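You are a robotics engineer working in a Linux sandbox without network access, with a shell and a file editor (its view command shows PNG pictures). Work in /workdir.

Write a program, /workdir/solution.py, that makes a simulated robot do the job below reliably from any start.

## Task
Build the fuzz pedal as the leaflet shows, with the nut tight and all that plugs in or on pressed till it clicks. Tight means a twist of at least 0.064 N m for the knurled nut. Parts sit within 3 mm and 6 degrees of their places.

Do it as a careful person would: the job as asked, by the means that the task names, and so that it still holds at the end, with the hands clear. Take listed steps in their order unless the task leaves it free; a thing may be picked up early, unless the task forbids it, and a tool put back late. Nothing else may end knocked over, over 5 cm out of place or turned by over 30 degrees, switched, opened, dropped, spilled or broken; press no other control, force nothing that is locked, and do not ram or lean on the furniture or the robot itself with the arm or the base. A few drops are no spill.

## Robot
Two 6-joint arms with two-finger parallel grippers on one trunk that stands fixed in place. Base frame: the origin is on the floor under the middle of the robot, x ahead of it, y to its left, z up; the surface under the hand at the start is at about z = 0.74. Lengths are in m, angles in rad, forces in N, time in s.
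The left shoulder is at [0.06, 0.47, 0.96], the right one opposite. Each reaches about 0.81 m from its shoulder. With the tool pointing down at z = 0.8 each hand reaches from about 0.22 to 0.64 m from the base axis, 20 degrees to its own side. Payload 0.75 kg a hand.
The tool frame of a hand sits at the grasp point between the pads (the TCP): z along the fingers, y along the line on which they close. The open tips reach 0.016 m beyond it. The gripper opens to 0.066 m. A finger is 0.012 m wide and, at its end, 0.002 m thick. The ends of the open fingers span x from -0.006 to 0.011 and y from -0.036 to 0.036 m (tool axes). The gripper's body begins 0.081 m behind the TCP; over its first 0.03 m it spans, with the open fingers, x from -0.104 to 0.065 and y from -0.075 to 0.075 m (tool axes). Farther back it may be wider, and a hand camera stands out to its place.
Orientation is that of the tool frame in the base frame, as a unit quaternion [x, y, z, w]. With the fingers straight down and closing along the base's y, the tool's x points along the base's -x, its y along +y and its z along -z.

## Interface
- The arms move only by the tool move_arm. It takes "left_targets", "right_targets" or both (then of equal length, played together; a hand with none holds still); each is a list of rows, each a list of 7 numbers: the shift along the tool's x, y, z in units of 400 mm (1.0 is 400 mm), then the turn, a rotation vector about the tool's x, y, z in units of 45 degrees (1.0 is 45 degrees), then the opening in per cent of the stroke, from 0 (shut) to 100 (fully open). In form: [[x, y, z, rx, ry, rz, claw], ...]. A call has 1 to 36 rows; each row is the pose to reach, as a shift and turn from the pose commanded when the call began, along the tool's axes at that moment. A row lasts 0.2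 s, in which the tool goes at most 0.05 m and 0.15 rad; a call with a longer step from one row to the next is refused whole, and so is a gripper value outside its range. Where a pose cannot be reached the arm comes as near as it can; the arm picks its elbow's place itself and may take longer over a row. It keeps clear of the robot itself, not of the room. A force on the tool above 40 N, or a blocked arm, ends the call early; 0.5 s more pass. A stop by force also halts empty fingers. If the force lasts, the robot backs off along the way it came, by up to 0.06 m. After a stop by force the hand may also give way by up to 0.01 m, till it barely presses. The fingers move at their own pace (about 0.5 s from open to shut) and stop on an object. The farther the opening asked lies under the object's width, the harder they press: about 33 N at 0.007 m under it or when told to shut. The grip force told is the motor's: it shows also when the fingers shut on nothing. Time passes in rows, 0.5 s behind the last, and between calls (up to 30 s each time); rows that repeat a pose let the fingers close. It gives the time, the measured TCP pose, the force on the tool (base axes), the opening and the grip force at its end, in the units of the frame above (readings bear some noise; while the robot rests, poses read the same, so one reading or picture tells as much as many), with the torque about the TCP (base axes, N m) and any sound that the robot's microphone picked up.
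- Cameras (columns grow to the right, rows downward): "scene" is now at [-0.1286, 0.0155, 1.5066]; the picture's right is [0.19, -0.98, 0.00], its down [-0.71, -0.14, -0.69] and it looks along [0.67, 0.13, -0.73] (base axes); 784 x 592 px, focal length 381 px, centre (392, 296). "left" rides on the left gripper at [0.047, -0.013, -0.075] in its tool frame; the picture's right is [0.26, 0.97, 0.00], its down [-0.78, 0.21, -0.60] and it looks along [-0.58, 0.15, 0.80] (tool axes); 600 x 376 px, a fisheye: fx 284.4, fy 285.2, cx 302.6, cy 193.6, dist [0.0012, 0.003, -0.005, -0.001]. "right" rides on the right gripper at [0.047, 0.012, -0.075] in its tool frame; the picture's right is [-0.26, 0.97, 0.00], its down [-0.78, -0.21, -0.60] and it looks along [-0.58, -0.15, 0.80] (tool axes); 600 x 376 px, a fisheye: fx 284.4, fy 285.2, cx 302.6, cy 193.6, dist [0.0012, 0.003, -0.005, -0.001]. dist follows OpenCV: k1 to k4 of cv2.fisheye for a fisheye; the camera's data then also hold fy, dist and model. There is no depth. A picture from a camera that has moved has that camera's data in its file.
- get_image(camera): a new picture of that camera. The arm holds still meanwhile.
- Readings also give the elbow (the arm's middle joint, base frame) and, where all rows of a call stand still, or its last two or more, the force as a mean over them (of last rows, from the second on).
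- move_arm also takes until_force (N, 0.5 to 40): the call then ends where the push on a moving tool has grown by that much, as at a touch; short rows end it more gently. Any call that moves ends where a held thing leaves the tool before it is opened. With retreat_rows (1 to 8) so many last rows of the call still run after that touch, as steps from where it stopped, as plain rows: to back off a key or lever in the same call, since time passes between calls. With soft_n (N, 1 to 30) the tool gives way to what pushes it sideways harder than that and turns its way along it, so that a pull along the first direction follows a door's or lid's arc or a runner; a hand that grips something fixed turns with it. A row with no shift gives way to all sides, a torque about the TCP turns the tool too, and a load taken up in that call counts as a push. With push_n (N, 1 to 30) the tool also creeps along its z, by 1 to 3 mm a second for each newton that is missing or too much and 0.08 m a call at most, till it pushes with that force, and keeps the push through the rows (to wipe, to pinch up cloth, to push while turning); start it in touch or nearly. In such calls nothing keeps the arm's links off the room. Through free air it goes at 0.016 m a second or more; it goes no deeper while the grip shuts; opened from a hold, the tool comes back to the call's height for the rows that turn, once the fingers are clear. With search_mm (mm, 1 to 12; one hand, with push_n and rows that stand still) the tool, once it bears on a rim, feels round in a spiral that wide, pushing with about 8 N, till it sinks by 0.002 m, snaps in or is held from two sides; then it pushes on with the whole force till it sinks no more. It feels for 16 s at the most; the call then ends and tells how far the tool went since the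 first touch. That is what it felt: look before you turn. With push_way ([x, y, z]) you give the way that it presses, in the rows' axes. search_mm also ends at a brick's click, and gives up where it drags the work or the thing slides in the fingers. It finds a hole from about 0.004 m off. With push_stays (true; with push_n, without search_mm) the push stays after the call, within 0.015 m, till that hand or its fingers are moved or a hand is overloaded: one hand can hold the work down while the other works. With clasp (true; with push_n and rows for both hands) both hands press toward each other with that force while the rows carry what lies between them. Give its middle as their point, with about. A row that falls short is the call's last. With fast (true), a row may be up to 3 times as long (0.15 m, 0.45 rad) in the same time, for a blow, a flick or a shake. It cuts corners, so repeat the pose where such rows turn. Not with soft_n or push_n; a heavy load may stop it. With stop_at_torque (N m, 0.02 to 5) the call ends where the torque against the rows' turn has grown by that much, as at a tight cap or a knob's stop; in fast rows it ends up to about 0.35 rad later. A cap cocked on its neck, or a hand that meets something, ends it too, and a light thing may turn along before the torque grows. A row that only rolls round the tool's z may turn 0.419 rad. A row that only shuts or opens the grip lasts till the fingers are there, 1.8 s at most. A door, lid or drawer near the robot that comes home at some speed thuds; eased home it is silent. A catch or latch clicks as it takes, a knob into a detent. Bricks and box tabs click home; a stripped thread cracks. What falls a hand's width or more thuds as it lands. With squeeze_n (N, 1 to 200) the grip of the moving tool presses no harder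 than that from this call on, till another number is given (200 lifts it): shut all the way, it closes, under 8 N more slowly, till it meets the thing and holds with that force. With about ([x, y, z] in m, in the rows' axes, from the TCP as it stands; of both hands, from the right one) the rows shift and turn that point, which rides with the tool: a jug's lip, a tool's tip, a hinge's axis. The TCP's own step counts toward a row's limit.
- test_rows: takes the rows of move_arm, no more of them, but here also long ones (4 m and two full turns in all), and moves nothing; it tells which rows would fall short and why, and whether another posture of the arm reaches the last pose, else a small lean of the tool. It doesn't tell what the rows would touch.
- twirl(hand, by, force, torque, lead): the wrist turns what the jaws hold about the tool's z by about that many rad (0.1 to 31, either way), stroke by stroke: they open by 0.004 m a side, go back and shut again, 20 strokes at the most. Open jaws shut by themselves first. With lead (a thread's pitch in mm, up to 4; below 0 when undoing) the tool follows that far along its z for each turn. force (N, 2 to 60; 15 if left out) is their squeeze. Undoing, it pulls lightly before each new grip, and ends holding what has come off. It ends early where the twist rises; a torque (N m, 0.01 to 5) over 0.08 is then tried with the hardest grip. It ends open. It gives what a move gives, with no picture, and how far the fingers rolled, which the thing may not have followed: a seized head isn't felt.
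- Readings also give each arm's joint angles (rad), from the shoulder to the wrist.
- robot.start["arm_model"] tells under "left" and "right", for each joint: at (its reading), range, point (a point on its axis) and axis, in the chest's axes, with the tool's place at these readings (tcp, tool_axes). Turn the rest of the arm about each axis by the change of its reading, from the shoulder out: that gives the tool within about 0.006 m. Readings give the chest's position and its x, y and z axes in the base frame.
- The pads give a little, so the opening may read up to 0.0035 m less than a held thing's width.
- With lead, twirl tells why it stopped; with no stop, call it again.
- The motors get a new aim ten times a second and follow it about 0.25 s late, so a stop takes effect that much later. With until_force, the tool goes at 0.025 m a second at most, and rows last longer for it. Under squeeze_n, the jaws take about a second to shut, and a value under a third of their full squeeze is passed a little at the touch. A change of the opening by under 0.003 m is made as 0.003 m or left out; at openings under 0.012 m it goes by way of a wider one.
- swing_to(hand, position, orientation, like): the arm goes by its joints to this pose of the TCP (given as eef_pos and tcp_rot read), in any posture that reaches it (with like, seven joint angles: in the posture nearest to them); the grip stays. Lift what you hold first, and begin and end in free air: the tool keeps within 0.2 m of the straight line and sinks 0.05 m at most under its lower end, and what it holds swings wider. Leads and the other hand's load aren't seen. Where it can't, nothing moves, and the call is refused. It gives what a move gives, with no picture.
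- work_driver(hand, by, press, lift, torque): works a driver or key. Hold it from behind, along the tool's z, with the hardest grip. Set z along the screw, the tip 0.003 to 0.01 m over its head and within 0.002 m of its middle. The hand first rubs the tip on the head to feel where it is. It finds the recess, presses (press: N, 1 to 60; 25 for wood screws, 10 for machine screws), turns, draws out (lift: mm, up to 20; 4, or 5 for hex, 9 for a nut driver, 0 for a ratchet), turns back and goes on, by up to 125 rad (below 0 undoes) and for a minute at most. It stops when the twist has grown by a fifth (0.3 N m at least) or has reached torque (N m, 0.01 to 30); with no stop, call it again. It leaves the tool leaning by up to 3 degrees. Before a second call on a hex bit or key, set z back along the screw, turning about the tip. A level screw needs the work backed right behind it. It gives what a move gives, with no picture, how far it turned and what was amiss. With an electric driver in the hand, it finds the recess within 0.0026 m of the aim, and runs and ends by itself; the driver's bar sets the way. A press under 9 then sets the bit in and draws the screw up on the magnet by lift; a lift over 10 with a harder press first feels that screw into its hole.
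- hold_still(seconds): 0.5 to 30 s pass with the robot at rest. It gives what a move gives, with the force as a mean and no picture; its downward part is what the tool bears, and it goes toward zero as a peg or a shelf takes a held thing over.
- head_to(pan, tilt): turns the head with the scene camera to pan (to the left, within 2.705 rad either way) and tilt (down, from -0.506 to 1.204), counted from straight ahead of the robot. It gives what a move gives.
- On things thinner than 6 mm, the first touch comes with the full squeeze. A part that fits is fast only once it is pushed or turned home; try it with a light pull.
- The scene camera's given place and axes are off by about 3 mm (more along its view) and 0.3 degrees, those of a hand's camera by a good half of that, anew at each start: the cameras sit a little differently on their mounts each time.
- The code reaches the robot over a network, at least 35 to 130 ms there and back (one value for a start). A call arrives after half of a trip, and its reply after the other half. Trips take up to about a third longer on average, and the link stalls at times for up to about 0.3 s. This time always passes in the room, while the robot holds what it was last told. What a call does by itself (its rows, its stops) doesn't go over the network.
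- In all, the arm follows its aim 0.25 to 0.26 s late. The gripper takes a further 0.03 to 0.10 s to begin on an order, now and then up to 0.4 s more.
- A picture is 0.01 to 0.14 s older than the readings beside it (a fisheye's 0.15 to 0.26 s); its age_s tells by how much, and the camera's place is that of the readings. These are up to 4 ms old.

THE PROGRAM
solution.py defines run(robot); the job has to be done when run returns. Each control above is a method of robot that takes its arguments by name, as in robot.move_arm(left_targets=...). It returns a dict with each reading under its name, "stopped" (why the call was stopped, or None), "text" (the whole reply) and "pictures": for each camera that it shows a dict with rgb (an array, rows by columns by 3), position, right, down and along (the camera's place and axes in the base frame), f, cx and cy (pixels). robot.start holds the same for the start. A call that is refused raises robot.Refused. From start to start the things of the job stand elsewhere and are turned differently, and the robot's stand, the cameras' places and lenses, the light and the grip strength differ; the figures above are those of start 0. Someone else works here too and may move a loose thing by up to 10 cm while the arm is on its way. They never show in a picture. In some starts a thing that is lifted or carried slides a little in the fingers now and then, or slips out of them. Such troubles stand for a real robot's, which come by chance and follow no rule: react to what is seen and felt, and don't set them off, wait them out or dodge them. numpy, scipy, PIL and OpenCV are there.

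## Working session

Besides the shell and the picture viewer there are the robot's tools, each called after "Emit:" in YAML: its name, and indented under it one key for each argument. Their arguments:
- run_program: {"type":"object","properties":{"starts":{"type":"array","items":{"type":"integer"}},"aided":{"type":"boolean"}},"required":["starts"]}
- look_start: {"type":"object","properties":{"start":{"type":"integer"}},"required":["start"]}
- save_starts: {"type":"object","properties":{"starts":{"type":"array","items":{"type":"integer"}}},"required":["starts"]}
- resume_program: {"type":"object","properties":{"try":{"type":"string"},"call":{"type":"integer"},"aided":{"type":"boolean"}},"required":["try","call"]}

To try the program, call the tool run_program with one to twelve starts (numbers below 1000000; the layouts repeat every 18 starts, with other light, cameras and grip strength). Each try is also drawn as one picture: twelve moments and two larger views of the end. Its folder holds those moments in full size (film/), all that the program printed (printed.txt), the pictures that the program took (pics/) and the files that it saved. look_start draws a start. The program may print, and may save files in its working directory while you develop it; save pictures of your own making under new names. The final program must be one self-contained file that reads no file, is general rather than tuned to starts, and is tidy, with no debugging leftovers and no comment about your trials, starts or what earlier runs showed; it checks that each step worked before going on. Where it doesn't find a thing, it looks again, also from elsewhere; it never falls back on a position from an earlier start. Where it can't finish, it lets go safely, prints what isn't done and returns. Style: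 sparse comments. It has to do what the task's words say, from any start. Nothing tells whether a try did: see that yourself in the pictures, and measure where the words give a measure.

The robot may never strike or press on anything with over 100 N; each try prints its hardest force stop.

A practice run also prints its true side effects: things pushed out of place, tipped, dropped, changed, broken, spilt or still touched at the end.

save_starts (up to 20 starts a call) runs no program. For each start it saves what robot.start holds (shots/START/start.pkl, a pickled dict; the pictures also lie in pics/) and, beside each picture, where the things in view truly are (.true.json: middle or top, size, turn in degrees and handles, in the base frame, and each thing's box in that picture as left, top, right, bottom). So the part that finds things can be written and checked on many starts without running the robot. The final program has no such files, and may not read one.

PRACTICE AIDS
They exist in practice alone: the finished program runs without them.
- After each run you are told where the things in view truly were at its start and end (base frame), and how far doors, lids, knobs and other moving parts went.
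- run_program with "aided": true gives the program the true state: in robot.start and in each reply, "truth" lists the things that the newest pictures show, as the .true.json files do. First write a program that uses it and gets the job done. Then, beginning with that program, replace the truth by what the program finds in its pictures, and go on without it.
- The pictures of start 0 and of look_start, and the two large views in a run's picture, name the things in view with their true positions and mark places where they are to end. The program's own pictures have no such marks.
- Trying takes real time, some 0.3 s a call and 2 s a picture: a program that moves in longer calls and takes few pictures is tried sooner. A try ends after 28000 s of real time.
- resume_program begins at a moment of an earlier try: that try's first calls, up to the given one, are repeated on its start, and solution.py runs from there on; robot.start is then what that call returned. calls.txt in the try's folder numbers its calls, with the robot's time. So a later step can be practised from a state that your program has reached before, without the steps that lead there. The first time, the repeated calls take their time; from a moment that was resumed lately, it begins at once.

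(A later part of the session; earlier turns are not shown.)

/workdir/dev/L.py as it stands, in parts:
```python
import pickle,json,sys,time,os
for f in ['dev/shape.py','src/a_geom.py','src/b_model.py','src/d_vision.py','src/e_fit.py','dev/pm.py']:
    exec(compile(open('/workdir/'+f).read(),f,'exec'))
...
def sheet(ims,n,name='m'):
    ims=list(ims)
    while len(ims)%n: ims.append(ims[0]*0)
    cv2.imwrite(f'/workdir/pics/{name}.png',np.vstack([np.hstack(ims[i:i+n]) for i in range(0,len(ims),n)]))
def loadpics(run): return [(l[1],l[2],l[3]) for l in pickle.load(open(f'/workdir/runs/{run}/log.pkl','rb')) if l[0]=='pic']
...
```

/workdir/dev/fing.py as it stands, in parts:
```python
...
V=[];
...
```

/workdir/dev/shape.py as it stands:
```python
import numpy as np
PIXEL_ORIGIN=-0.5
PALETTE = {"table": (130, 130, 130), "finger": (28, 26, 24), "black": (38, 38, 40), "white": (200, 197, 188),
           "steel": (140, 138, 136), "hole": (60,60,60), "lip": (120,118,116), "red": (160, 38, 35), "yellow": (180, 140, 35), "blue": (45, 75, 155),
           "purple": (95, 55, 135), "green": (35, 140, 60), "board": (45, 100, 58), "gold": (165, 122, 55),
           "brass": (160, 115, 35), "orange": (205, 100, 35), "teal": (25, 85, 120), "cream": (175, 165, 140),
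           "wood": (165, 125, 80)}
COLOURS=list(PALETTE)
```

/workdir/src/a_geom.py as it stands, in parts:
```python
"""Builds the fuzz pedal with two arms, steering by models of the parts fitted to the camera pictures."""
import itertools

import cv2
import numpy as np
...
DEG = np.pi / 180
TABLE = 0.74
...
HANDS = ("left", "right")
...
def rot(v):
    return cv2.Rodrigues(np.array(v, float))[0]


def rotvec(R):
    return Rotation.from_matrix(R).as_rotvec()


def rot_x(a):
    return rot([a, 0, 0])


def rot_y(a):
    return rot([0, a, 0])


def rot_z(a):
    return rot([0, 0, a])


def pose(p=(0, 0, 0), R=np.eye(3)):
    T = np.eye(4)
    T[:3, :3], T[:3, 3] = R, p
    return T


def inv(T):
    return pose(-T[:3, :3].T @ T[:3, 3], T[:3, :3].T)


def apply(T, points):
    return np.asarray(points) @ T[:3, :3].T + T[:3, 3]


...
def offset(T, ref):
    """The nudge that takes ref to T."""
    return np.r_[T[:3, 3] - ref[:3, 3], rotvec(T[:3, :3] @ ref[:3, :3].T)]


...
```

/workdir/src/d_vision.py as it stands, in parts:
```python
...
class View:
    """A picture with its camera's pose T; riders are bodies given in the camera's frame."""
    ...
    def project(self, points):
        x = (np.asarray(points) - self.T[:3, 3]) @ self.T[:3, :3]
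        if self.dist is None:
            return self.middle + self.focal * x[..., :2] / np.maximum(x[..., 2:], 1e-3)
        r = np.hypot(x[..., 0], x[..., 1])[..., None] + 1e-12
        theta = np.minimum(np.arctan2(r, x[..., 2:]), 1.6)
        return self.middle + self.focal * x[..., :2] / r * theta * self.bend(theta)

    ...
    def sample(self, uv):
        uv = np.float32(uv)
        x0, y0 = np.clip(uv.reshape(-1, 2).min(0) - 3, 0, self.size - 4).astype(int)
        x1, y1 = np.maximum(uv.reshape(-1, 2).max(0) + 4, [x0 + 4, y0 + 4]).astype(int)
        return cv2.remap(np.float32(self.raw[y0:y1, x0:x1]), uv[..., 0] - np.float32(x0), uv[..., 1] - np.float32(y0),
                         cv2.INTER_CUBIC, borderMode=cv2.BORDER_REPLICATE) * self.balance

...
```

```bash
cd /workdir; python3 - <<'E'
s=open('src/a_geom.py').read()
s=s.replace('''def rot_x(a):
    return rot([a, 0, 0])


def rot_y(a):
    return rot([0, a, 0])


def rot_z(a):
    return rot([0, 0, a])
''','''def rot_x(a):
    return np.array([[1, 0, 0], [0, cos(a), -sin(a)], [0, sin(a), cos(a)]])


def rot_y(a):
    return np.array([[cos(a), 0, sin(a)], [0, 1, 0], [-sin(a), 0, cos(a)]])


def rot_z(a):
    return np.array([[cos(a), -sin(a), 0], [sin(a), cos(a), 0], [0, 0, 1]])
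''').replace('import itertools\n','import itertools\nfrom math import acos, atan2, cos, hypot, pi, sin\n').replace('np.pi','pi')
open('src/a_geom.py','w').write(s)
E
cat > dev/e6.py <<'E'
import pickle
UPPER_ARM, UPPER_ARM_BEND, FOREARM, HAND_LENGTH = hypot(0.05955, 0.3), atan2(0.05955, 0.3), 0.3, 0.1997
WRIST_TO_TOOL = np.array([[0, 0, 1.0], [0, 1, 0], [-1, 0, 0]])
JOINT_LOW = np.array([-3.0, -1.7, 0.4, -2.2, 0.2, -3.0])
JOINT_HIGH = np.array([3.0, 1.19, 2.9, 2.2, 2.15, 3.0])
DOWN=np.diag([-1.,1,-1])
class Arm:
    def __init__(s,robot,hand):
        s.r,s.hand=robot,hand; s.side=1 if hand=='right' else -1; s.shoulder=np.array([.06,-.47*s.side,.96])
        s.last=robot.start; s.cmd=s.q; s.mount=inv(s.T)@View(robot.start['pictures'][hand]).T
    @property
    def T(s): return pose(s.last[s.hand+'_eef_pos'],Rotation.from_quat(s.last[s.hand+'_tcp_rot']).as_matrix())
    @property
    def q(s): return s.joints(s.T)
    def forward(s,q):
        R=rot_z(s.side*q[0])@rot_y(q[1]); p=s.shoulder+R@[.05955,0,.3]
        R=R@rot_y(q[2]-pi/2); p=p+R[:,0]*FOREARM
        R=R@rot_x(s.side*q[3])@rot_y(q[4])@rot_x(s.side*q[5])
        return pose(p+R[:,0]*HAND_LENGTH,R@WRIST_TO_TOOL)
    def joints(s,T):
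        x,y,z=T[:3,3]-T[:3,2]*HAND_LENGTH-s.shoulder
        span=min(hypot(x,y,z),UPPER_ARM+FOREARM-1e-6)
        lift=atan2(hypot(x,y),z)-acos((UPPER_ARM**2+span**2-FOREARM**2)/(2*UPPER_ARM*span))-UPPER_ARM_BEND
        elbow=acos((span**2-UPPER_ARM**2-FOREARM**2)/(2*UPPER_ARM*FOREARM))+UPPER_ARM_BEND
        W=(rot_z(atan2(y,x))@rot_y(lift+elbow-pi/2)).T@T[:3,:3]@WRIST_TO_TOOL.T
        return np.array([s.side*atan2(y,x),lift,elbow,s.side*atan2(W[1,0],-W[2,0]),atan2(hypot(W[1,0],W[2,0]),W[0,0]),s.side*atan2(W[0,1],W[0,2])])
    def ok(s,q): return (q>JOINT_LOW).all() and (q<JOINT_HIGH).all()
    def play(s,qs):
        for i in range(0,len(qs),30):
            T0=inv(s.forward(s.cmd)); rows=[]
            for q in qs[i:i+30]:
                T=T0@s.forward(q); rows.append([*map(float,T[:3,3]/.4),*map(float,rotvec(T[:3,:3])/(pi/4)),100.])
            s.cmd=q; s.last=s.r.move_arm(**{s.hand+'_targets':rows})
            if s.last['stopped'] or 'out of reach' in s.last['text']: print('!!',s.last['text'][-400:])
    def go(s,q,hold=1,v=.04,w=.13):
        P=[s.forward(s.cmd+(q-s.cmd)*t) for t in np.linspace(0,1,21)]
        d=np.array([offset(a,b) for a,b in zip(P,P[1:])])*20
        n=int(max(np.linalg.norm(d[:,:3],axis=1).max()/v,np.linalg.norm(d[:,3:],axis=1).max()/w))+1
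        s.play([s.cmd+(q-s.cmd)*(i+1)/n for i in range(n)]+[q]*hold)
    def look(s,target,head,slant,dist):
        along=rot_z(head)@[sin(slant),0,-cos(slant)]; right=rot_z(head)@[0,-1,0]
        C=pose(np.array(target)-along*dist,np.array([right,np.cross(along,right),along]).T)
        return s.joints(C@inv(s.mount))
def run(robot):
    A={h:Arm(robot,h) for h in HANDS}; log=[]
    def pic(c):
        o=robot.get_image(camera=c); log.append((c,o['pictures'][c],{k:v for k,v in o.items() if k not in('pictures','text')}))
    park={h:a.joints(pose([.36,-.42*a.side,1.0],DOWN)) for h,a in A.items()}
    for h,a in A.items(): a.go(park[h])
    pic('scene')
    for h,a in A.items():
        s=-a.side
        for x,y,head,slant,dist in [(.32,.30,-60,25,.25),(.32,.12,-100,30,.24),(.32,-.02,-60,30,.25),(.46,-.02,-40,35,.25),(.6,.02,-20,38,.26),(.48,.12,10,30,.22),(.62,.18,-10,35,.25),(.6,.34,15,35,.25),(.46,.32,50,28,.24),(.34,.22,130,25,.24)]:
            q=a.look([x,y*s,TABLE],head*s*DEG,slant*DEG,dist)
            if not a.ok(q): print('skip',h,x,y,q); continue
            if np.abs(q-a.cmd).max()>1: a.go(a.cmd+[0,-.12,0,0,0,0]); a.go(q+[0,-.12,0,0,0,0])
            a.go(q); pic(h)
        a.go(a.cmd+[0,-.15,0,0,0,0]); a.go(park[h])
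    pickle.dump(log,open('survey.pkl','wb'))
    rng=np.random.default_rng(1); rec=[]
    for h,a in A.items():
        s=-a.side
        for i in range(8):
            while True:
                T=pose([rng.uniform(.3,.52),s*rng.uniform(0,.3),.86],rot(rng.normal(size=3)*[.2,.2,0])@rot_z(rng.uniform(-2,2))@DOWN); q=a.joints(T)
                if a.ok(q) and a.ok(q+.1) and a.ok(q-.1): break
            a.go(q+[0,-.1,0,0,0,0])
            sg=np.array([1,1,-1,1,1,1])*np.r_[rng.choice([-1,1]),1,1,rng.choice([-1,1],3)]
            for k in(1,-1):
                for n in(3,10):
                    a.go(q-k*sg*.07,hold=0); a.play([q-k*sg*.07*(1-(j+1)/n) for j in range(n)]+[q]*3)
                    rec.append((h,q,k*sg,n,a.q-q,a.last[h+'_mean force'],a.last[h+'_moment']))
        a.go(a.cmd+[0,-.15,0,0,0,0]); a.go(park[h])
    pickle.dump(rec,open('ident.pkl','wb'))
E
cat src/a_geom.py dev/shape.py src/b_model.py src/d_vision.py dev/e6.py > solution.py; python3 - <<'E'
import pickle
exec(open('/workdir/solution.py').read())
class R: start=pickle.load(open('/workdir/shots/0/start.pkl','rb'))
np.set_printoptions(precision=3,suppress=True)
for h in HANDS:
    a=Arm(R,h); print(a.q,R.start[h+'_joint angles']); s=-a.side
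    for x,y,head,slant,dist in [(.32,.30,-60,25,.25),(.32,.12,-100,30,.24),(.32,-.02,-60,30,.25),(.46,-.02,-40,35,.25),(.6,.02,-20,38,.26),(.48,.12,10,30,.22),(.62,.18,-10,35,.25),(.6,.34,15,35,.25),(.46,.32,50,28,.24),(.34,.22,130,25,.24)]:
        q=a.look([x,y*s,TABLE],head*s*DEG,slant*DEG,dist); print(a.ok(q),q,a.forward(q)[:3,3],a.forward(q)[:3,2])
E
```

```text
[0.878 0.148 1.444 0.001 1.571 0.876] [0.878, 0.148, 0.0, 1.443, 0.0, 1.573, 0.876]
True [-0.254 -0.072  2.847  1.626  1.016  0.16 ] [0.288 0.354 0.889] [ 0.439 -0.763 -0.475]
True [0.318 0.398 2.224 1.478 1.15  0.309] [0.332 0.19  0.874] [-0.161 -0.904 -0.397]
False [ 1.114  0.326  2.316 -3.044  0.665 -0.31 ] [0.282 0.045 0.883] [ 0.458 -0.796 -0.397]
False [ 1.029  0.522  2.046 -2.657  0.72  -0.529] [0.393 0.036 0.875] [ 0.726 -0.611 -0.315]
False [ 0.923  0.689  1.715 -2.25   0.737 -0.833] [0.505 0.054 0.878] [ 0.906 -0.331 -0.265]
True [ 1.141  0.664  1.749 -1.469  1.103 -1.066] [0.42  0.109 0.857] [ 0.904  0.158 -0.397]
False [ 0.7    0.543  1.999 -2.382  0.761 -0.681] [0.534 0.195 0.875] [ 0.934 -0.166 -0.315]
True [ 0.638  0.477  2.148 -2.021  0.969 -0.747] [0.515 0.317 0.875] [ 0.917  0.244 -0.315]
True [ 0.951  0.567  1.824 -1.09   1.41  -0.993] [0.418 0.269 0.876] [ 0.582  0.691 -0.429]
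False [ 0.784  1.349  0.2   -0.172  2.66  -0.455] [0.376 0.177 0.879] [-0.564  0.675 -0.475]
[0.927 0.388 1.121 0.    1.655 0.921] [0.925, 0.387, 0.0, 1.121, 0.002, 1.656, 0.92]
True [-0.249 -0.071  2.846  1.634  1.012  0.159] [ 0.289 -0.354  0.888] [ 0.441  0.761 -0.476]
True [0.32  0.398 2.223 1.483 1.146 0.31 ] [ 0.333 -0.189  0.874] [-0.158  0.904 -0.397]
False [ 1.114  0.327  2.313 -3.039  0.663 -0.314] [ 0.283 -0.045  0.882] [ 0.46   0.794 -0.397]
False [ 1.028  0.523  2.043 -2.652  0.718 -0.533] [ 0.394 -0.036  0.875] [ 0.728  0.608 -0.316]
False [ 0.922  0.69   1.713 -2.245  0.736 -0.837] [ 0.506 -0.055  0.879] [ 0.907  0.328 -0.266]
True [ 1.139  0.664  1.748 -1.467  1.103 -1.067] [ 0.421 -0.11   0.856] [ 0.903 -0.161 -0.397]
False [ 0.699  0.544  1.996 -2.378  0.76  -0.685] [ 0.534 -0.196  0.875] [ 0.935  0.163 -0.316]
True [ 0.636  0.477  2.146 -2.018  0.968 -0.75 ] [ 0.516 -0.318  0.875] [ 0.916 -0.247 -0.316]
True [ 0.949  0.566  1.825 -1.088  1.411 -0.993] [ 0.418 -0.27   0.876] [ 0.579 -0.693 -0.429]
False [ 0.784  1.349  0.2   -0.165  2.66  -0.448] [ 0.376 -0.177  0.879] [-0.567 -0.673 -0.476]
```

```bash
cd /workdir; sed -i 's/right=rot_z(head)@\[0,-1,0\]/right=rot_z(head)@[0,1,0]/' dev/e6.py
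sed -i 's/\[(.32,.30,-60,25,.25).*(.34,.22,130,25,.24)\]/POSES/' dev/e6.py
sed -i '1a POSES=[(.30,.32,120,30,.25),(.31,.14,-130,28,.25),(.32,-.01,-75,38,.26),(.46,-.01,-45,42,.26),(.60,.03,-35,48,.28),(.48,.13,15,35,.23),(.62,.19,-20,42,.26),(.60,.35,5,40,.26),(.46,.33,60,32,.25),(.36,.24,-170,25,.24)]' dev/e6.py
cat src/a_geom.py dev/shape.py src/b_model.py src/d_vision.py dev/e6.py > solution.py; python3 - <<'E'
import pickle
exec(open('/workdir/solution.py').read())
class R: start=pickle.load(open('/workdir/shots/0/start.pkl','rb'))
np.set_printoptions(precision=3,suppress=True)
for h in HANDS:
    a=Arm(R,h); s=-a.side
    for x,y,head,slant,dist in POSES:
        q=a.look([x,y*s,TABLE],head*s*DEG,slant*DEG,dist); print(a.ok(q),q,a.forward(q)[:3,3],a.forward(q)[:3,2])
E
```

```text
True [0.645 0.124 2.071 0.062 0.842 2.441] [0.343 0.246 0.877] [ 0.056 -0.101 -0.993]
True [ 0.8    0.304  1.795 -0.172  1.062 -1.644] [0.362 0.202 0.88 ] [ 0.097  0.114 -0.989]
True [ 1.013  0.398  1.668  0.007  1.052 -0.559] [0.292 0.096 0.871] [ 0.008 -0.023 -1.   ]
True [ 0.902  0.571  1.405 -0.014  1.073 -0.138] [0.376 0.074 0.863] [ 0.067 -0.065 -0.996]
True [ 0.71   0.654  1.265 -0.024  1.025 -0.15 ] [0.481 0.114 0.864] [ 0.162 -0.112 -0.98 ]
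True [0.811 0.616 1.361 0.026 1.179 0.803] [0.397 0.108 0.852] [-0.028 -0.006 -1.   ]
True [ 0.496  0.576  1.395 -0.017  1.078 -0.106] [0.508 0.231 0.863] [ 0.088 -0.031 -0.996]
True [ 0.306  0.403  1.676 -0.028  1.009  0.148] [0.486 0.34  0.867] [ 0.059  0.007 -0.998]
True [0.513 0.342 1.753 0.093 1.051 1.254] [0.415 0.252 0.874] [-0.042 -0.069 -0.997]
True [ 0.601  0.295  1.837 -0.184  0.871 -2.518] [0.428 0.252 0.875] [ 0.199  0.034 -0.979]
True [0.646 0.126 2.07  0.058 0.839 2.444] [ 0.343 -0.246  0.876] [ 0.059  0.098 -0.993]
True [ 0.799  0.305  1.797 -0.171  1.063 -1.644] [ 0.362 -0.202  0.879] [ 0.095 -0.116 -0.989]
True [ 1.013  0.398  1.671  0.01   1.05  -0.56 ] [ 0.291 -0.096  0.871] [ 0.005  0.024 -1.   ]
True [ 0.902  0.571  1.407 -0.01   1.07  -0.138] [ 0.375 -0.074  0.863] [ 0.065  0.068 -0.996]
True [ 0.71   0.655  1.267 -0.021  1.022 -0.151] [ 0.48  -0.113  0.863] [ 0.161  0.115 -0.98 ]
True [0.812 0.617 1.363 0.027 1.174 0.804] [ 0.397 -0.107  0.852] [-0.026  0.009 -1.   ]
True [ 0.496  0.576  1.398 -0.014  1.074 -0.106] [ 0.508 -0.23   0.863] [ 0.088  0.034 -0.996]
True [ 0.307  0.403  1.678 -0.025  1.005  0.148] [ 0.486 -0.34   0.867] [ 0.059 -0.003 -0.998]
True [0.514 0.343 1.753 0.093 1.046 1.255] [ 0.415 -0.251  0.873] [-0.038  0.07  -0.997]
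True [ 0.599  0.297  1.836 -0.186  0.873 -2.516] [ 0.428 -0.253  0.874] [ 0.198 -0.037 -0.98 ]
```

Emit:
run_program:
  starts: [3,6,8]
  aided: true

```text
start 3: the program ran to its end; ended at 396 s after 219 calls; force stops 0; side effects: none; picture: runs/008_start3/film.png
truly, at the start (base frame, m): pedal base middle [0.354, -0.371, 0.75], turned -85.0 degrees; pedal cover middle [0.442, -0.117, 0.755], turned 133.0 degrees; switch washer middle [0.566, -0.172, 0.754], turned -71.0 degrees; circuit board middle [0.505, 0.053, 0.756], turned -94.0 degrees; pedal battery middle [0.392, 0.145, 0.748], turned 130.0 degrees; transistor middle [0.587, 0.006, 0.745], turned 156.0 degrees; transistor middle [0.34, -0.127, 0.745], turned 99.0 degrees; white jack socket middle [0.363, 0.044, 0.747], turned 169.0 degrees; black jack socket middle [0.385, 0.232, 0.747], turned 30.0 degrees; red potentiometer middle [0.468, 0.168, 0.748], turned -31.0 degrees; yellow potentiometer middle [0.292, 0.158, 0.748], turned -163.0 degrees; blue potentiometer middle [0.292, -0.12, 0.748], turned -71.0 degrees; foot switch middle [0.53, 0.183, 0.748], turned 77.0 degrees; knurled nut middle [0.532, -0.354, 0.744], turned 118.0 degrees; red knob middle [0.464, -0.351, 0.748], turned -158.0 degrees; yellow knob middle [0.53, -0.259, 0.748], turned -102.0 degrees
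truly, at the end (base frame, m): pedal base middle [0.354, -0.371, 0.75], turned -85.0 degrees; pedal cover middle [0.442, -0.117, 0.755], turned 133.0 degrees; switch washer middle [0.566, -0.172, 0.754], turned -71.0 degrees; circuit board middle [0.505, 0.053, 0.756], turned -94.0 degrees; pedal battery middle [0.392, 0.145, 0.748], turned 130.0 degrees; transistor middle [0.587, 0.006, 0.745], turned 156.0 degrees; transistor middle [0.34, -0.127, 0.745], turned 99.0 degrees; white jack socket middle [0.363, 0.044, 0.747], turned 169.0 degrees; black jack socket middle [0.385, 0.232, 0.747], turned 30.0 degrees; red potentiometer middle [0.468, 0.168, 0.748], turned -31.0 degrees; yellow potentiometer middle [0.292, 0.158, 0.748], turned -163.0 degrees; blue potentiometer middle [0.292, -0.12, 0.748], turned -71.0 degrees; foot switch middle [0.53, 0.183, 0.748], turned 77.0 degrees; knurled nut middle [0.532, -0.354, 0.744], turned 118.0 degrees; red knob middle [0.464, -0.351, 0.748], turned -158.0 degrees; yellow knob middle [0.53, -0.259, 0.748], turned -102.0 degrees

start 6: the program ran to its end; ended at 392 s after 219 calls; force stops 0; side effects: none; picture: runs/008_start6/film.png
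truly, at the start (base frame, m): pedal base middle [0.636, -0.188, 0.75], turned -180.0 degrees; pedal cover middle [0.579, -0.025, 0.755], turned -84.0 degrees; switch washer middle [0.554, -0.27, 0.754], turned -65.0 degrees; circuit board middle [0.529, 0.101, 0.756], turned -93.0 degrees; pedal battery middle [0.44, -0.08, 0.748], turned -71.0 degrees; transistor middle [0.44, 0.075, 0.745], turned -123.0 degrees; transistor middle [0.384, 0.252, 0.745], turned 56.0 degrees; white jack socket middle [0.437, 0.025, 0.747], turned 33.0 degrees; black jack socket middle [0.35, 0.032, 0.747], turned 53.0 degrees; red potentiometer middle [0.64, 0.053, 0.748], turned -13.0 degrees; yellow potentiometer middle [0.315, 0.199, 0.748], turned 81.0 degrees; blue potentiometer middle [0.35, 0.137, 0.748], turned 101.0 degrees; foot switch middle [0.575, 0.234, 0.748], turned -30.0 degrees; knurled nut middle [0.59, -0.327, 0.744], turned -137.0 degrees; red knob middle [0.373, -0.267, 0.748], turned -121.0 degrees; yellow knob middle [0.391, -0.214, 0.748], turned -141.0 degrees
truly, at the end (base frame, m): pedal base middle [0.636, -0.188, 0.75], turned -180.0 degrees; pedal cover middle [0.579, -0.025, 0.755], turned -84.0 degrees; switch washer middle [0.554, -0.27, 0.754], turned -65.0 degrees; circuit board middle [0.529, 0.101, 0.756], turned -93.0 degrees; pedal battery middle [0.44, -0.08, 0.748], turned -71.0 degrees; transistor middle [0.44, 0.075, 0.745], turned -123.0 degrees; transistor middle [0.384, 0.252, 0.745], turned 56.0 degrees; white jack socket middle [0.437, 0.025, 0.747], turned 33.0 degrees; black jack socket middle [0.35, 0.032, 0.747], turned 53.0 degrees; red potentiometer middle [0.64, 0.053, 0.748], turned -13.0 degrees; yellow potentiometer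 middle [0.315, 0.199, 0.748], turned 81.0 degrees; blue potentiometer middle [0.35, 0.137, 0.748], turned 101.0 degrees; foot switch middle [0.575, 0.234, 0.748], turned -30.0 degrees; knurled nut middle [0.59, -0.327, 0.744], turned -137.0 degrees; red knob middle [0.373, -0.267, 0.748], turned -121.0 degrees; yellow knob middle [0.391, -0.214, 0.748], turned -141.0 degrees

start 8: the program ran to its end; ended at 381 s after 219 calls; force stops 0; side effects: none; picture: runs/008_start8/film.png
truly, at the start (base frame, m): pedal base middle [0.429, -0.166, 0.75], turned 93.0 degrees; pedal cover middle [0.458, -0.442, 0.755], turned 81.0 degrees; switch washer middle [0.525, -0.248, 0.754], turned -68.0 degrees; circuit board middle [0.391, -0.085, 0.756], turned -92.0 degrees; pedal battery middle [0.294, 0.145, 0.748], turned 37.0 degrees; transistor middle [0.487, 0.118, 0.745], turned -163.0 degrees; transistor middle [0.373, 0.033, 0.745], turned 119.0 degrees; white jack socket middle [0.421, 0.156, 0.747], turned 137.0 degrees; black jack socket middle [0.253, 0.056, 0.747], turned -95.0 degrees; red potentiometer middle [0.376, 0.123, 0.748], turned 81.0 degrees; yellow potentiometer middle [0.479, -0.009, 0.748], turned 22.0 degrees; blue potentiometer middle [0.543, -0.132, 0.748], turned -129.0 degrees; foot switch middle [0.431, 0.045, 0.748], turned 96.0 degrees; knurled nut middle [0.369, -0.36, 0.744], turned 112.0 degrees; red knob middle [0.392, -0.312, 0.748], turned 56.0 degrees; yellow knob middle [0.606, -0.41, 0.748], turned 111.0 degrees
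truly, at the end (base frame, m): pedal base middle [0.429, -0.166, 0.75], turned 93.0 degrees; pedal cover middle [0.458, -0.442, 0.755], turned 81.0 degrees; circuit board middle [0.391, -0.085, 0.756], turned -92.0 degrees; pedal battery middle [0.294, 0.145, 0.748], turned 37.0 degrees; transistor middle [0.487, 0.118, 0.745], turned -163.0 degrees; transistor middle [0.373, 0.033, 0.745], turned 119.0 degrees; white jack socket middle [0.421, 0.156, 0.747], turned 137.0 degrees; black jack socket middle [0.253, 0.056, 0.747], turned -95.0 degrees; red potentiometer middle [0.376, 0.123, 0.748], turned 81.0 degrees; yellow potentiometer middle [0.479, -0.009, 0.748], turned 22.0 degrees; blue potentiometer middle [0.543, -0.132, 0.748], turned -129.0 degrees; foot switch middle [0.431, 0.045, 0.748], turned 96.0 degrees; knurled nut middle [0.369, -0.36, 0.744], turned 112.0 degrees; red knob middle [0.392, -0.312, 0.748], turned 56.0 degrees; yellow knob middle [0.606, -0.41, 0.748], turned 111.0 degrees; blue knob middle [0.471, -0.334, 0.748], turned -43.0 degrees
```

```bash
cd /workdir; export OMP_NUM_THREADS=1; cat runs/008_start*/printed.txt | head; cat > dev/ident.py <<'E'
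exec(open('/workdir/solution.py').read())
np.set_printoptions(precision=1,suppress=True,linewidth=200)
class R: start=pickle.load(open('/workdir/shots/0/start.pkl','rb'))
ALL=[]
for st in(3,6,8):
    rec=pickle.load(open(f'/workdir/runs/008_start{st}/ident.pkl','rb'))
    for h in HANDS:
        a=Arm(R,h); r=[x for x in rec if x[0]==h]
        print(st,h)
        for i in range(0,len(r),4):
            q,sg=r[i][1:3]; e=np.array([x[4] for x in r[i:i+4]])*1000
            J=np.array([offset(a.forward(q+d*1e-6),a.forward(q))/1e-6 for d in np.eye(6)]).T
            tau=np.array([J.T@np.r_[x[5],x[6]] for x in r[i:i+4]])
            ALL.append((st,h,q,sg,e,tau))
            if st==3: print('  q',q,'sag',(e[1]+e[3])/2,'band slow',-sg*(e[1]-e[3])/2,'fast',-sg*(e[0]-e[2])/2,'tau',-sg*(tau[1]-tau[3])/2*10)
        S=[x for x in ALL if x[0]==st and x[1]==h]
        print('   mean sag',np.mean([(x[4][1]+x[4][3])/2 for x in S],0),'band',np.mean([-x[3]*(x[4][1]-x[4][3])/2 for x in S],0),'+-',np.std([-x[3]*(x[4][1]-x[4][3])/2 for x in S],0),'tau x100',np.mean([-x[3]*(x[5][1]-x[5][3])/2*100 for x in S],0))
E
python3 dev/ident.py
```

```text
3 left
  q [ 0.6  0.2  2.  -0.3  0.7  0.5] sag [ -1.8  -1.9   6.2  15.7  -4.  -11.7] band slow [ 4.6 10.3  8.5  3.6 -0.9  3.9] fast [ 4.7 10.3  8.6  3.2  1.5  5.6] tau [ 0.6 -0.6 12.4 -1.6  7.2  0.2]
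  q [ 0.8  0.4  1.6 -0.1  1.  -0.1] sag [ 1.8  1.4  6.   2.2 -4.5 -1.1] band slow [ 5.9 12.2  7.3  2.4  2.7  3.8] fast [ 2.5 10.1  4.8 -1.2  5.  -0.1] tau [ 1.2 -0.8 14.  -1.   9.4  0.5]
  q [ 0.3  0.1  2.3  1.2  0.4 -1.7] sag [  4.    1.6   4.8  24.4   6.8 -15.6] band slow [ 4.8  8.8  6.5 -6.2  1.7 -5.5] fast [ 4.1 10.4  8.6 -7.  -0.2 -4.2] tau [-1.7  0.4 10.9 -1.7  3.6  0. ]
  q [0.9 0.7 1.2 0.1 1.  2.5] sag [ 0.   3.6  6.7  2.3 -2.6  1.8] band slow [ 4.3 15.5 11.1  2.7  2.9  6. ] fast [ 3.1 12.4  9.2  0.3  5.8  4.3] tau [  1.1  -0.6  15.2  -0.1 -11.5   0. ]
  q [ 1.   0.8  1.1 -0.2  1.2  0.1] sag [ 0.4  9.4 -2.1 -2.4  2.6  1.5] band slow [ 5.8 16.7  9.9  2.8  3.4  5.4] fast [ 2.1 15.2  8.6  2.3  1.9  7.1] tau [ -3.7  -3.5  18.3   0.2 -14.5   0.5]
  q [0.5 0.4 1.7 0.2 1.1 1.6] sag [-0.6  4.1  1.4  9.8  1.3 -4.5] band slow [ 5.2 14.4 11.5  2.6  3.   2.8] fast [ 4.1 10.7  1.6  1.8 -5.3  2.5] tau [-0.8 -1.  14.3 -0.7 -9.4  0.2]
  q [0.9 0.7 1.3 0.3 1.2 0.7] sag [-0.6  7.1  2.6  1.1 -2.5 -2.4] band slow [ 5.3 12.5  4.8  2.4 -3.2  6.4] fast [ 3.7 14.5  9.5 -0.2  1.9  1.8] tau [ -2.3  -1.2  14.9  -0.3 -11.5   0.7]
  q [0.5 0.4 1.6 0.3 1.  0.9] sag [ 0.3  8.   0.7  9.2  2.6 -4.7] band slow [ 5.3 11.   6.2 -0.3 -0.2  3.9] fast [ 3.7 14.1 12.7  1.   7.3  2.9] tau [-1.3  0.8 11.2  0.9 -8.2  0.1]
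   mean sag [ 0.4  4.2  3.3  7.8 -0.1 -4.6] band [ 5.2 12.7  8.2  1.2  1.2  3.4] +- [0.5 2.5 2.3 3.  2.2 3.5] tau x100 [ -8.5  -8.  139.   -5.3 -43.6   2.8]
3 right
  q [ 0.6  0.5  1.6 -0.3  1.2  1.7] sag [-0.9  8.6 -4.9 11.8  1.3 -7.8] band slow [ 3.5 13.3  6.1  1.7 -1.7  2.8] fast [ 2.9  8.7  3.  -0.2 -1.2  2.9] tau [ 2.4 -0.6 12.2 -0.2 -8.3  0.1]
  q [ 0.8  1.   0.7 -0.   1.3  1.6] sag [  0.2  23.2 -21.1   1.4  13.1  -3.6] band slow [ 5.5 16.   7.5  4.7 -1.6  5.4] fast [ 1.4 20.3 14.1  1.3  5.   3.2] tau [  1.7  -7.5  18.3  -0.1 -16.8  -0.1]
  q [ 0.7  0.3  1.9 -0.   0.8  0.2] sag [ 0.4  4.  -1.1  5.6  1.8 -3. ] band slow [ 7.6 11.1  8.2  6.9  3.9 11. ] fast [ 4.6 12.   9.1  1.4  2.1  5.4] tau [ 0.7 -0.3 11.7 -0.6  7.4  0.3]
  q [0.6 0.2 2.  0.2 0.8 0.8] sag [-1.   3.9 -0.7  9.8  1.1 -5.2] band slow [ 5.5 11.7  7.6  5.1  0.6  4.9] fast [ 8.3 11.5  6.3  6.4  0.9  9.7] tau [ 1.8 -0.5 12.1  0.2 -7.2  0.1]
  q [ 0.8  0.4  1.9 -0.8  0.9  1.8] sag [ 0.2  5.4 -0.5  2.5 -1.3  1. ] band slow [ 4.6 11.4  6.6  4.1  3.5  1.3] fast [3.4 9.9 3.7 5.  5.  3. ] tau [-2.2  2.3  9.   2.2  6.5  0.2]
  q [ 0.9  0.6  1.4 -0.1  1.2 -0.1] sag [ 0.6 11.  -6.7 -2.   5.1  3.5] band slow [ 5.4 12.   6.6  3.8  2.6  2.8] fast [ 3.3 13.6  9.4  2.1  2.8  5. ] tau [  0.2  -2.4  15.2  -0.1 -10.2   0.8]
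  q [ 0.6  0.4  1.7 -0.2  1.1  0.7] sag [-0.6 10.5 -6.6  9.   0.9 -4.5] band slow [ 6.1 13.6  6.6  4.3  1.4  1.2] fast [ 4.2 10.6  7.5  3.8  0.8  3.8] tau [ 2.5 -0.4 12.   0.7  8.7  0.5]
  q [ 0.6  0.4  1.7 -0.1  1.   2.1] sag [-0.7  8.3 -5.1  7.4  6.3 -5.7] band slow [ 3.2 12.3  6.1 -0.   3.4  3.5] fast [ 5.1 10.1  5.8  2.2  0.3  6.8] tau [ 0.1  0.7 10.3 -0.8  7.6  0.5]
   mean sag [-0.2  9.3 -5.8  5.7  3.6 -3.2] band [ 5.2 12.7  6.9  3.8  1.5  4.1] +- [1.3 1.5 0.7 2.  2.1 2.9] tau x100 [  8.9 -10.8 126.    1.4 -15.5   3.1]
6 left
   mean sag [ 1.1  7.  -2.1  5.8  2.8 -2.9] band [ 4.1 11.6  7.3  2.5  1.8  3.9] +- [0.9 2.2 1.8 1.4 3.  2.4] tau x100 [ -6.2 -13.1 141.6  -2.9 -43.2   2.7]
6 right
   mean sag [-0.3  5.9 -4.1  2.   3.4 -0.6] band [ 6.  11.5  6.5  2.5  1.6  3.7] +- [0.6 1.4 2.9 2.4 3.3 2.4] tau x100 [ 11.2 -15.9 135.1   0.3 -12.6   3.2]
8 left
   mean sag [ 0.4  5.   0.1  9.4  2.9 -5. ] band [ 6.1 12.3  8.3  2.1  0.2  6.4] +- [0.7 1.8 2.6 1.4 2.1 1.1] tau x100 [ -3.3 -15.5 142.   -5.8 -45.1   4.2]
8 right
   mean sag [ 0.6  6.3 -3.3  0.7  3.9  0.8] band [ 5.6 11.1  6.6  2.4  1.9  5.2] +- [1.  2.  2.4 1.5 1.8 2.8] tau x100 [ 15.5 -11.  123.6   0.1  -8.7   3.9]
```

```bash
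cd /workdir; export OMP_NUM_THREADS=1; python3 - <<'E'
import sys; sys.path.insert(0,'dev')
import pickle,cv2,numpy as np
P=pickle.load(open('runs/008_start6/survey.pkl','rb'))
ims=[p['rgb'][::-1,10:590,::-1][:,::-1] for c,p,r in P[1:]]
ims=[cv2.resize(i,None,fx=.85,fy=.85,interpolation=cv2.INTER_AREA) for i in ims]
cv2.imwrite('pics/m.png',np.vstack([np.hstack(ims[i:i+4]) for i in range(0,20,4)]))
print(P[3][2]['truth'][:2])
E
```

```text
[{'name': 'pedal base', 'centre': [0.636, -0.188, 0.75], 'size': [0.06, 0.146, 0.02], 'yaw': -180.0, 'tilt': 0, 'foot_top_z': [0.74, 0.76]}, {'name': 'pedal cover', 'centre': [0.579, -0.025, 0.755], 'size': [0.06, 0.146, 0.03], 'yaw': -84.0, 'tilt': 0, 'foot_top_z': [0.74, 0.77]}]
```

View /workdir/pics/m.png

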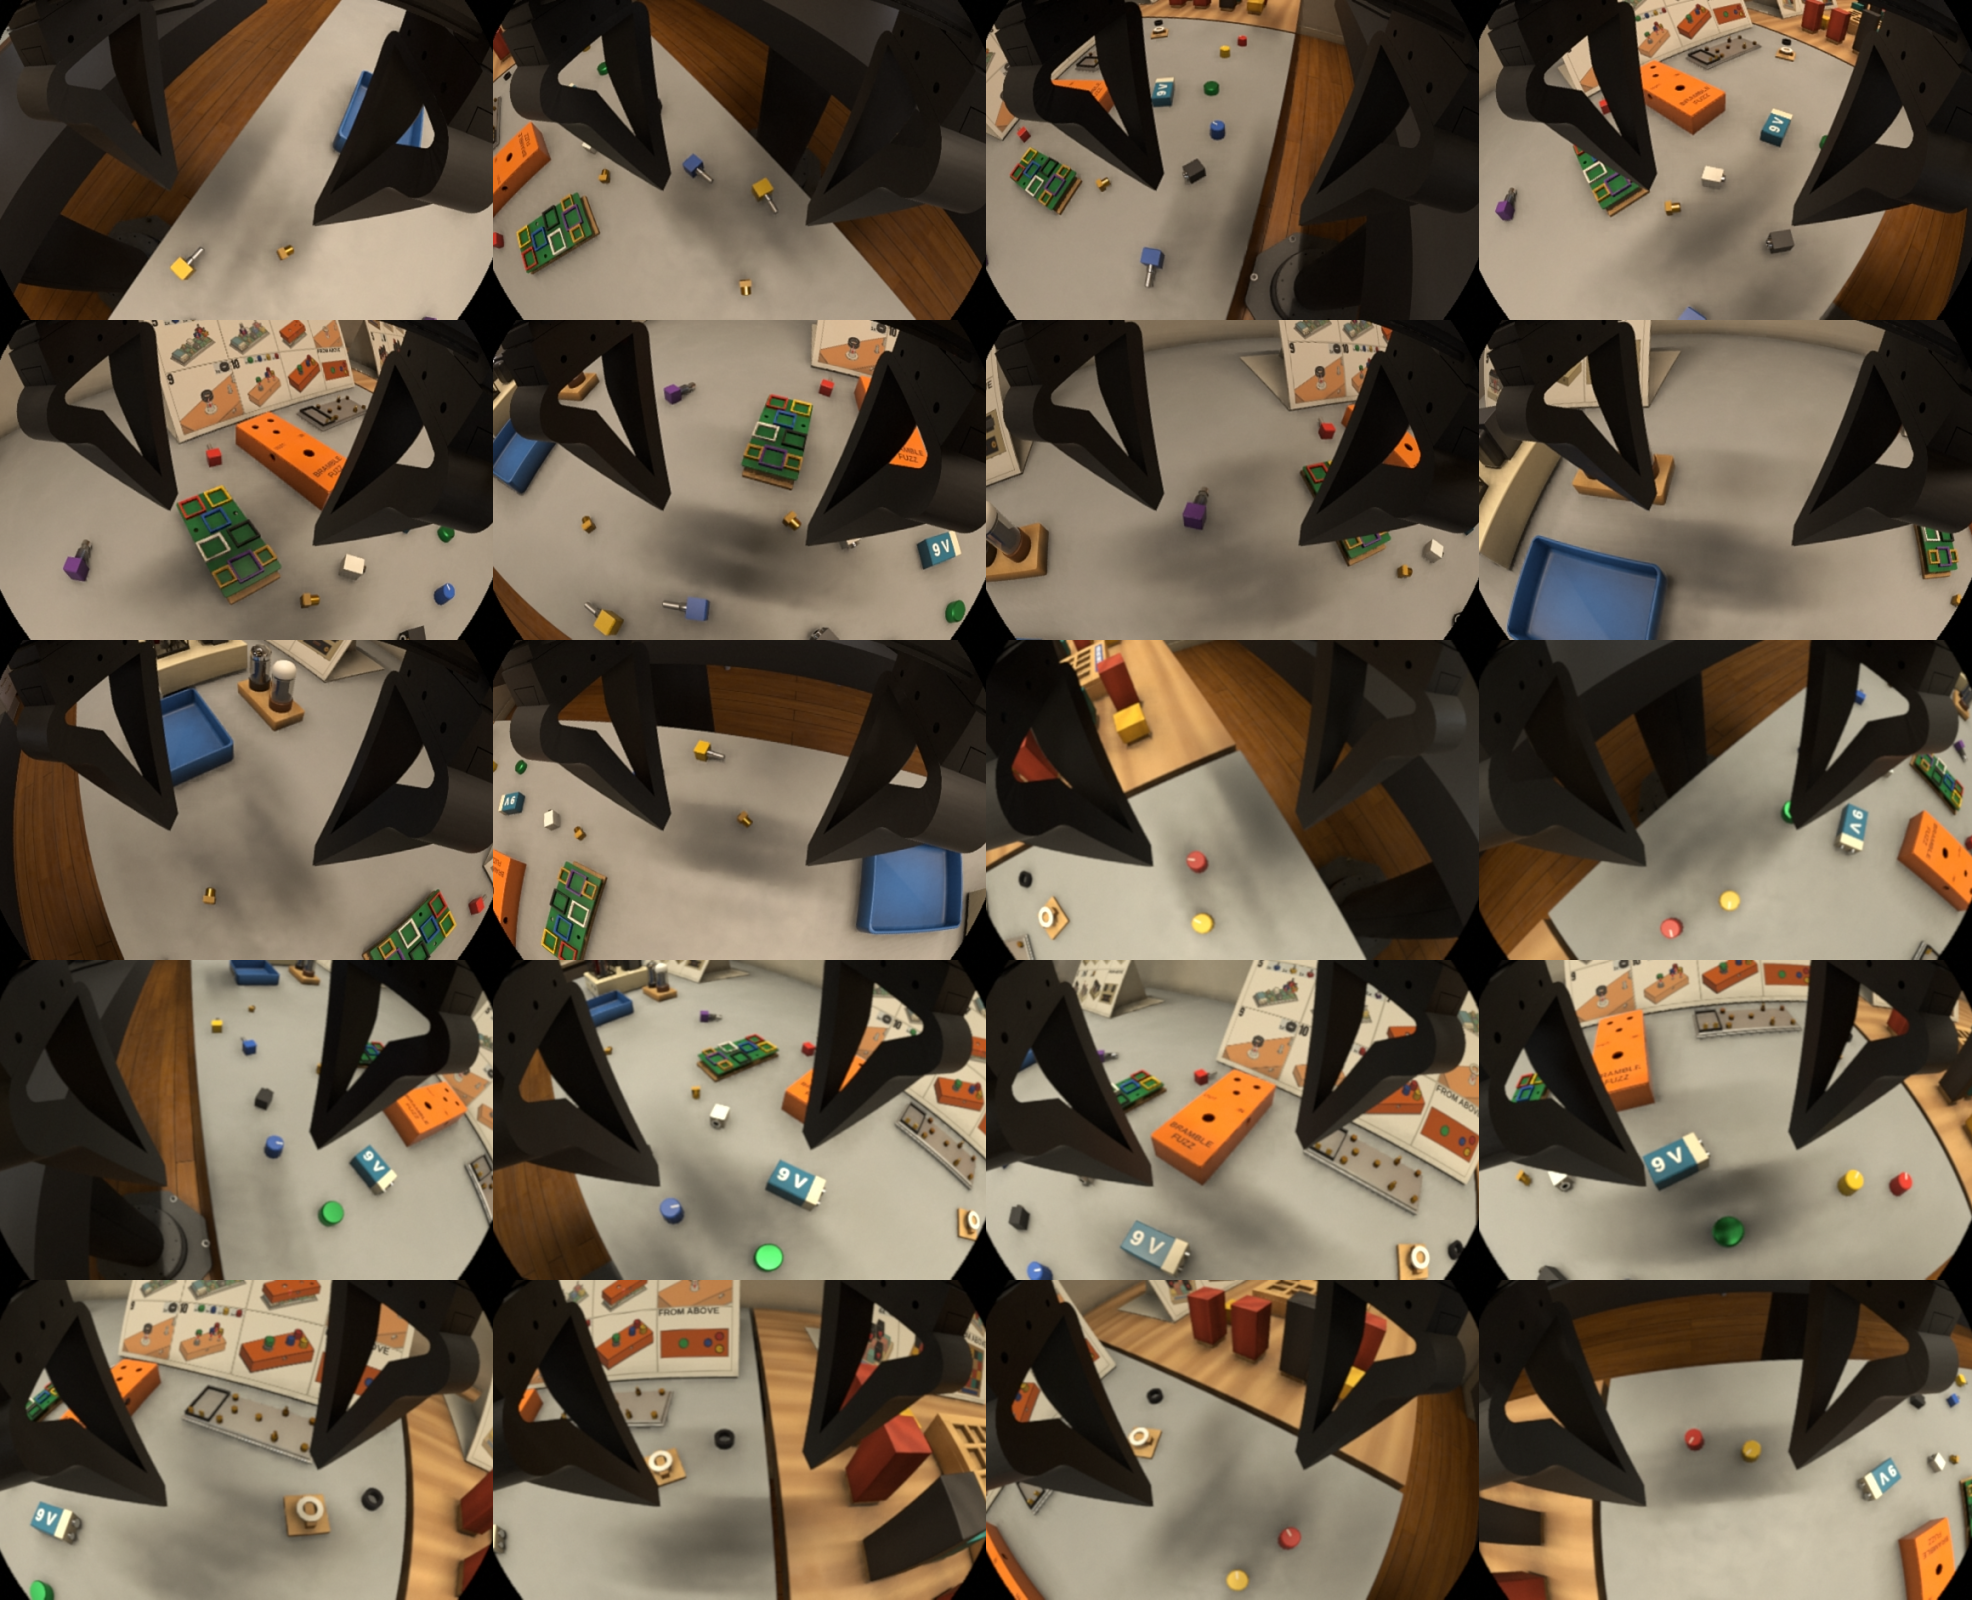

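```bash
cd /workdir; export OMP_NUM_THREADS=1; cat dev/fing.py; cat > /tmp/v.py <<'E'
exec(open('/workdir/dev/L.py').read())
B,VT,P=pickle.load(open('dev/cal1.pkl','rb'))
pics=loadpics('004_start0'); V=[View(p) for c,p,r in pics]
for v,T in zip(V,VT): v.T=T
D={n:T for n,k,T in B}; print(list(D))
def rect(v,T,z,w,h,s=8):
    xs=(np.arange(w*s)+.5)/s-w/2; ys=h/2-(np.arange(h*s)+.5)/s
    G=apply(T,np.stack([*np.meshgrid(xs,ys),np.full((h*s,w*s),z)],-1)/1000)
    im=np.clip(v.sample(v.project(G)),0,255).astype('u1')[...,::-1].copy()
    for x in range(-w//10*5,w//2+1,5):
        for y in range(-h//10*5,h//2+1,5): cv2.circle(im,(int((x+w/2)*s),int((h/2-y)*s)),3 if x==y==0 else 1,(255,0,255),-1)
    return im
W=[T for n,T in D.items() if 'washer' in n][0]; K=[T for n,T in D.items() if 'yellow knob' in n][0]
W=pose(W[:3,3]*[1,1,0]+[0,0,.753],rot_z(-86*DEG)); K=pose(K[:3,3],rot_z(43*DEG))
ims=[rect(V[i],W,z,56,56) for i,z in((36,0),(38,0),(38,-10),(39,-10))]+[rect(V[i],K,15.5,56,56) for i in(44,45,46,47)]
J=[T for n,T in D.items() if 'white jack' in n][0]
ims+=[rect(V[i],J,8,56,56) for i in(8,9,10,11)]
sheet(ims,4)
E
python3 /tmp/v.py
```

```text
exec(open('/workdir/dev/L.py').read())
PALETTE['finger2']=(28,26,24); COLOURS.append('finger2'); TINTS=tint(np.array(list(PALETTE.values()),float))
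F=dict(tz=15,tx0=-1,tx1=7,ty0=0,ty1=1,rz=-45,rx0=-19,rx1=24,ry0=5,ry1=24,kx=21,kz=-52,kw=22,ky0=6,ky1=25)
def finger(F,s,col='finger2'):
    globals().update(F)
    q=lambda x0,x1,y0,y1,z:np.array([[x0,s*y0,z],[x1,s*y0,z],[x1,s*y1,z],[x0,s*y1,z]])
    a=np.arange(12)*np.pi/6; ring=np.c_[kx+kw/2*np.cos(a),0*a,kz+kw/2*np.sin(a)]
    return Model([Prism(q(tx0,tx1,ty0,ty1,tz),q(rx0,rx1,ry0,ry1,rz),col),Prism(ring+[0,s*ky0,0],ring+[0,s*ky1,0],col),box(3,s*17,-90,-45,44,22,col,trust=0)])
P=loadpics('005_start0')[:12]
V=[];
for h,c,r in P:
    v=View(c); v.T=inv(toolT(r,h))@v.T; v.h=h; v.gap=r[h+'_finger_gap']; V.append(v)
keys=list(F); d={h:np.zeros(6) for h in HANDS}; T0={h:[v.T for v in V if v.h==h][0] for h in HANDS}
F0=dict(F)
for it,reach in enumerate([12,12,10,8,6,5,4,3,2,2,2]):
    n=len(keys); H=np.zeros((n+12,n+12)); g=np.zeros(n+12); outs=[]
    Ms={s:finger(F,s) for s in(-1,1)}; dV={s:[(finger({**F,k:F[k]+.01},s).points-Ms[s].points)/.01 for k in keys] for s in(-1,1)}
    for v in V:
        v.T=nudge(T0[v.h],d[v.h])
        B=[Body(s,Ms[s],pose([0,s*v.gap/2,0])) for s in(-1,1)]
        for b in B:
            o=Outline(v,b,B); o.inner[:]=BLACK; o.match(reach); outs.append(o)
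            w,sl,_=o.slopes(); e=b.model.edges[o.edge]
            J=np.zeros((len(w),n+12))
            for j in range(n): J[:,j]=((dV[b.name][j][e[:,0]]*(1-o.share[:,None])+dV[b.name][j][e[:,1]]*o.share[:,None])*sl).sum(1)
            k=n+6*HANDS.index(v.h); J[:,k:k+6]=-np.c_[sl,np.cross(w-v.T[:3,3],sl)]
            W=o.quality/(1+(o.miss/reach*1.5)**2)**2*np.where(w[:,2]>-.015,1,.1)
            H+=(J.T*W)@J; g+=J.T@(W*o.miss)
    s=np.r_[[3.]*n,([.0015]*3+[.003]*3)*2]; x=np.r_[[F[k]-F0[k] for k in keys],d['left'],d['right']]
    st=np.linalg.solve(H+np.diag(1/s**2),g-x/s**2)
    for j,k in enumerate(keys): F[k]+=st[j]
    d['left']+=st[n:n+6]; d['right']+=st[n+6:]
print({k:round(float(v),2) for k,v in F.items()},d['left']*1000,d['right']*1000)
sheet([draw(V[i],outs,2,((300,170),900,500),.6) for i in(0,5,8,7)],2)
['base0', 'cover1', 'washer2', 'board3', 'battery4', 'transistor5', 'transistor6', 'white jack7', 'black jack8', 'red pot9', 'yellow pot10', 'blue pot11', 'switch12', 'nut13', 'red knob14', 'yellow knob15', 'cap', 'blue knob']
```

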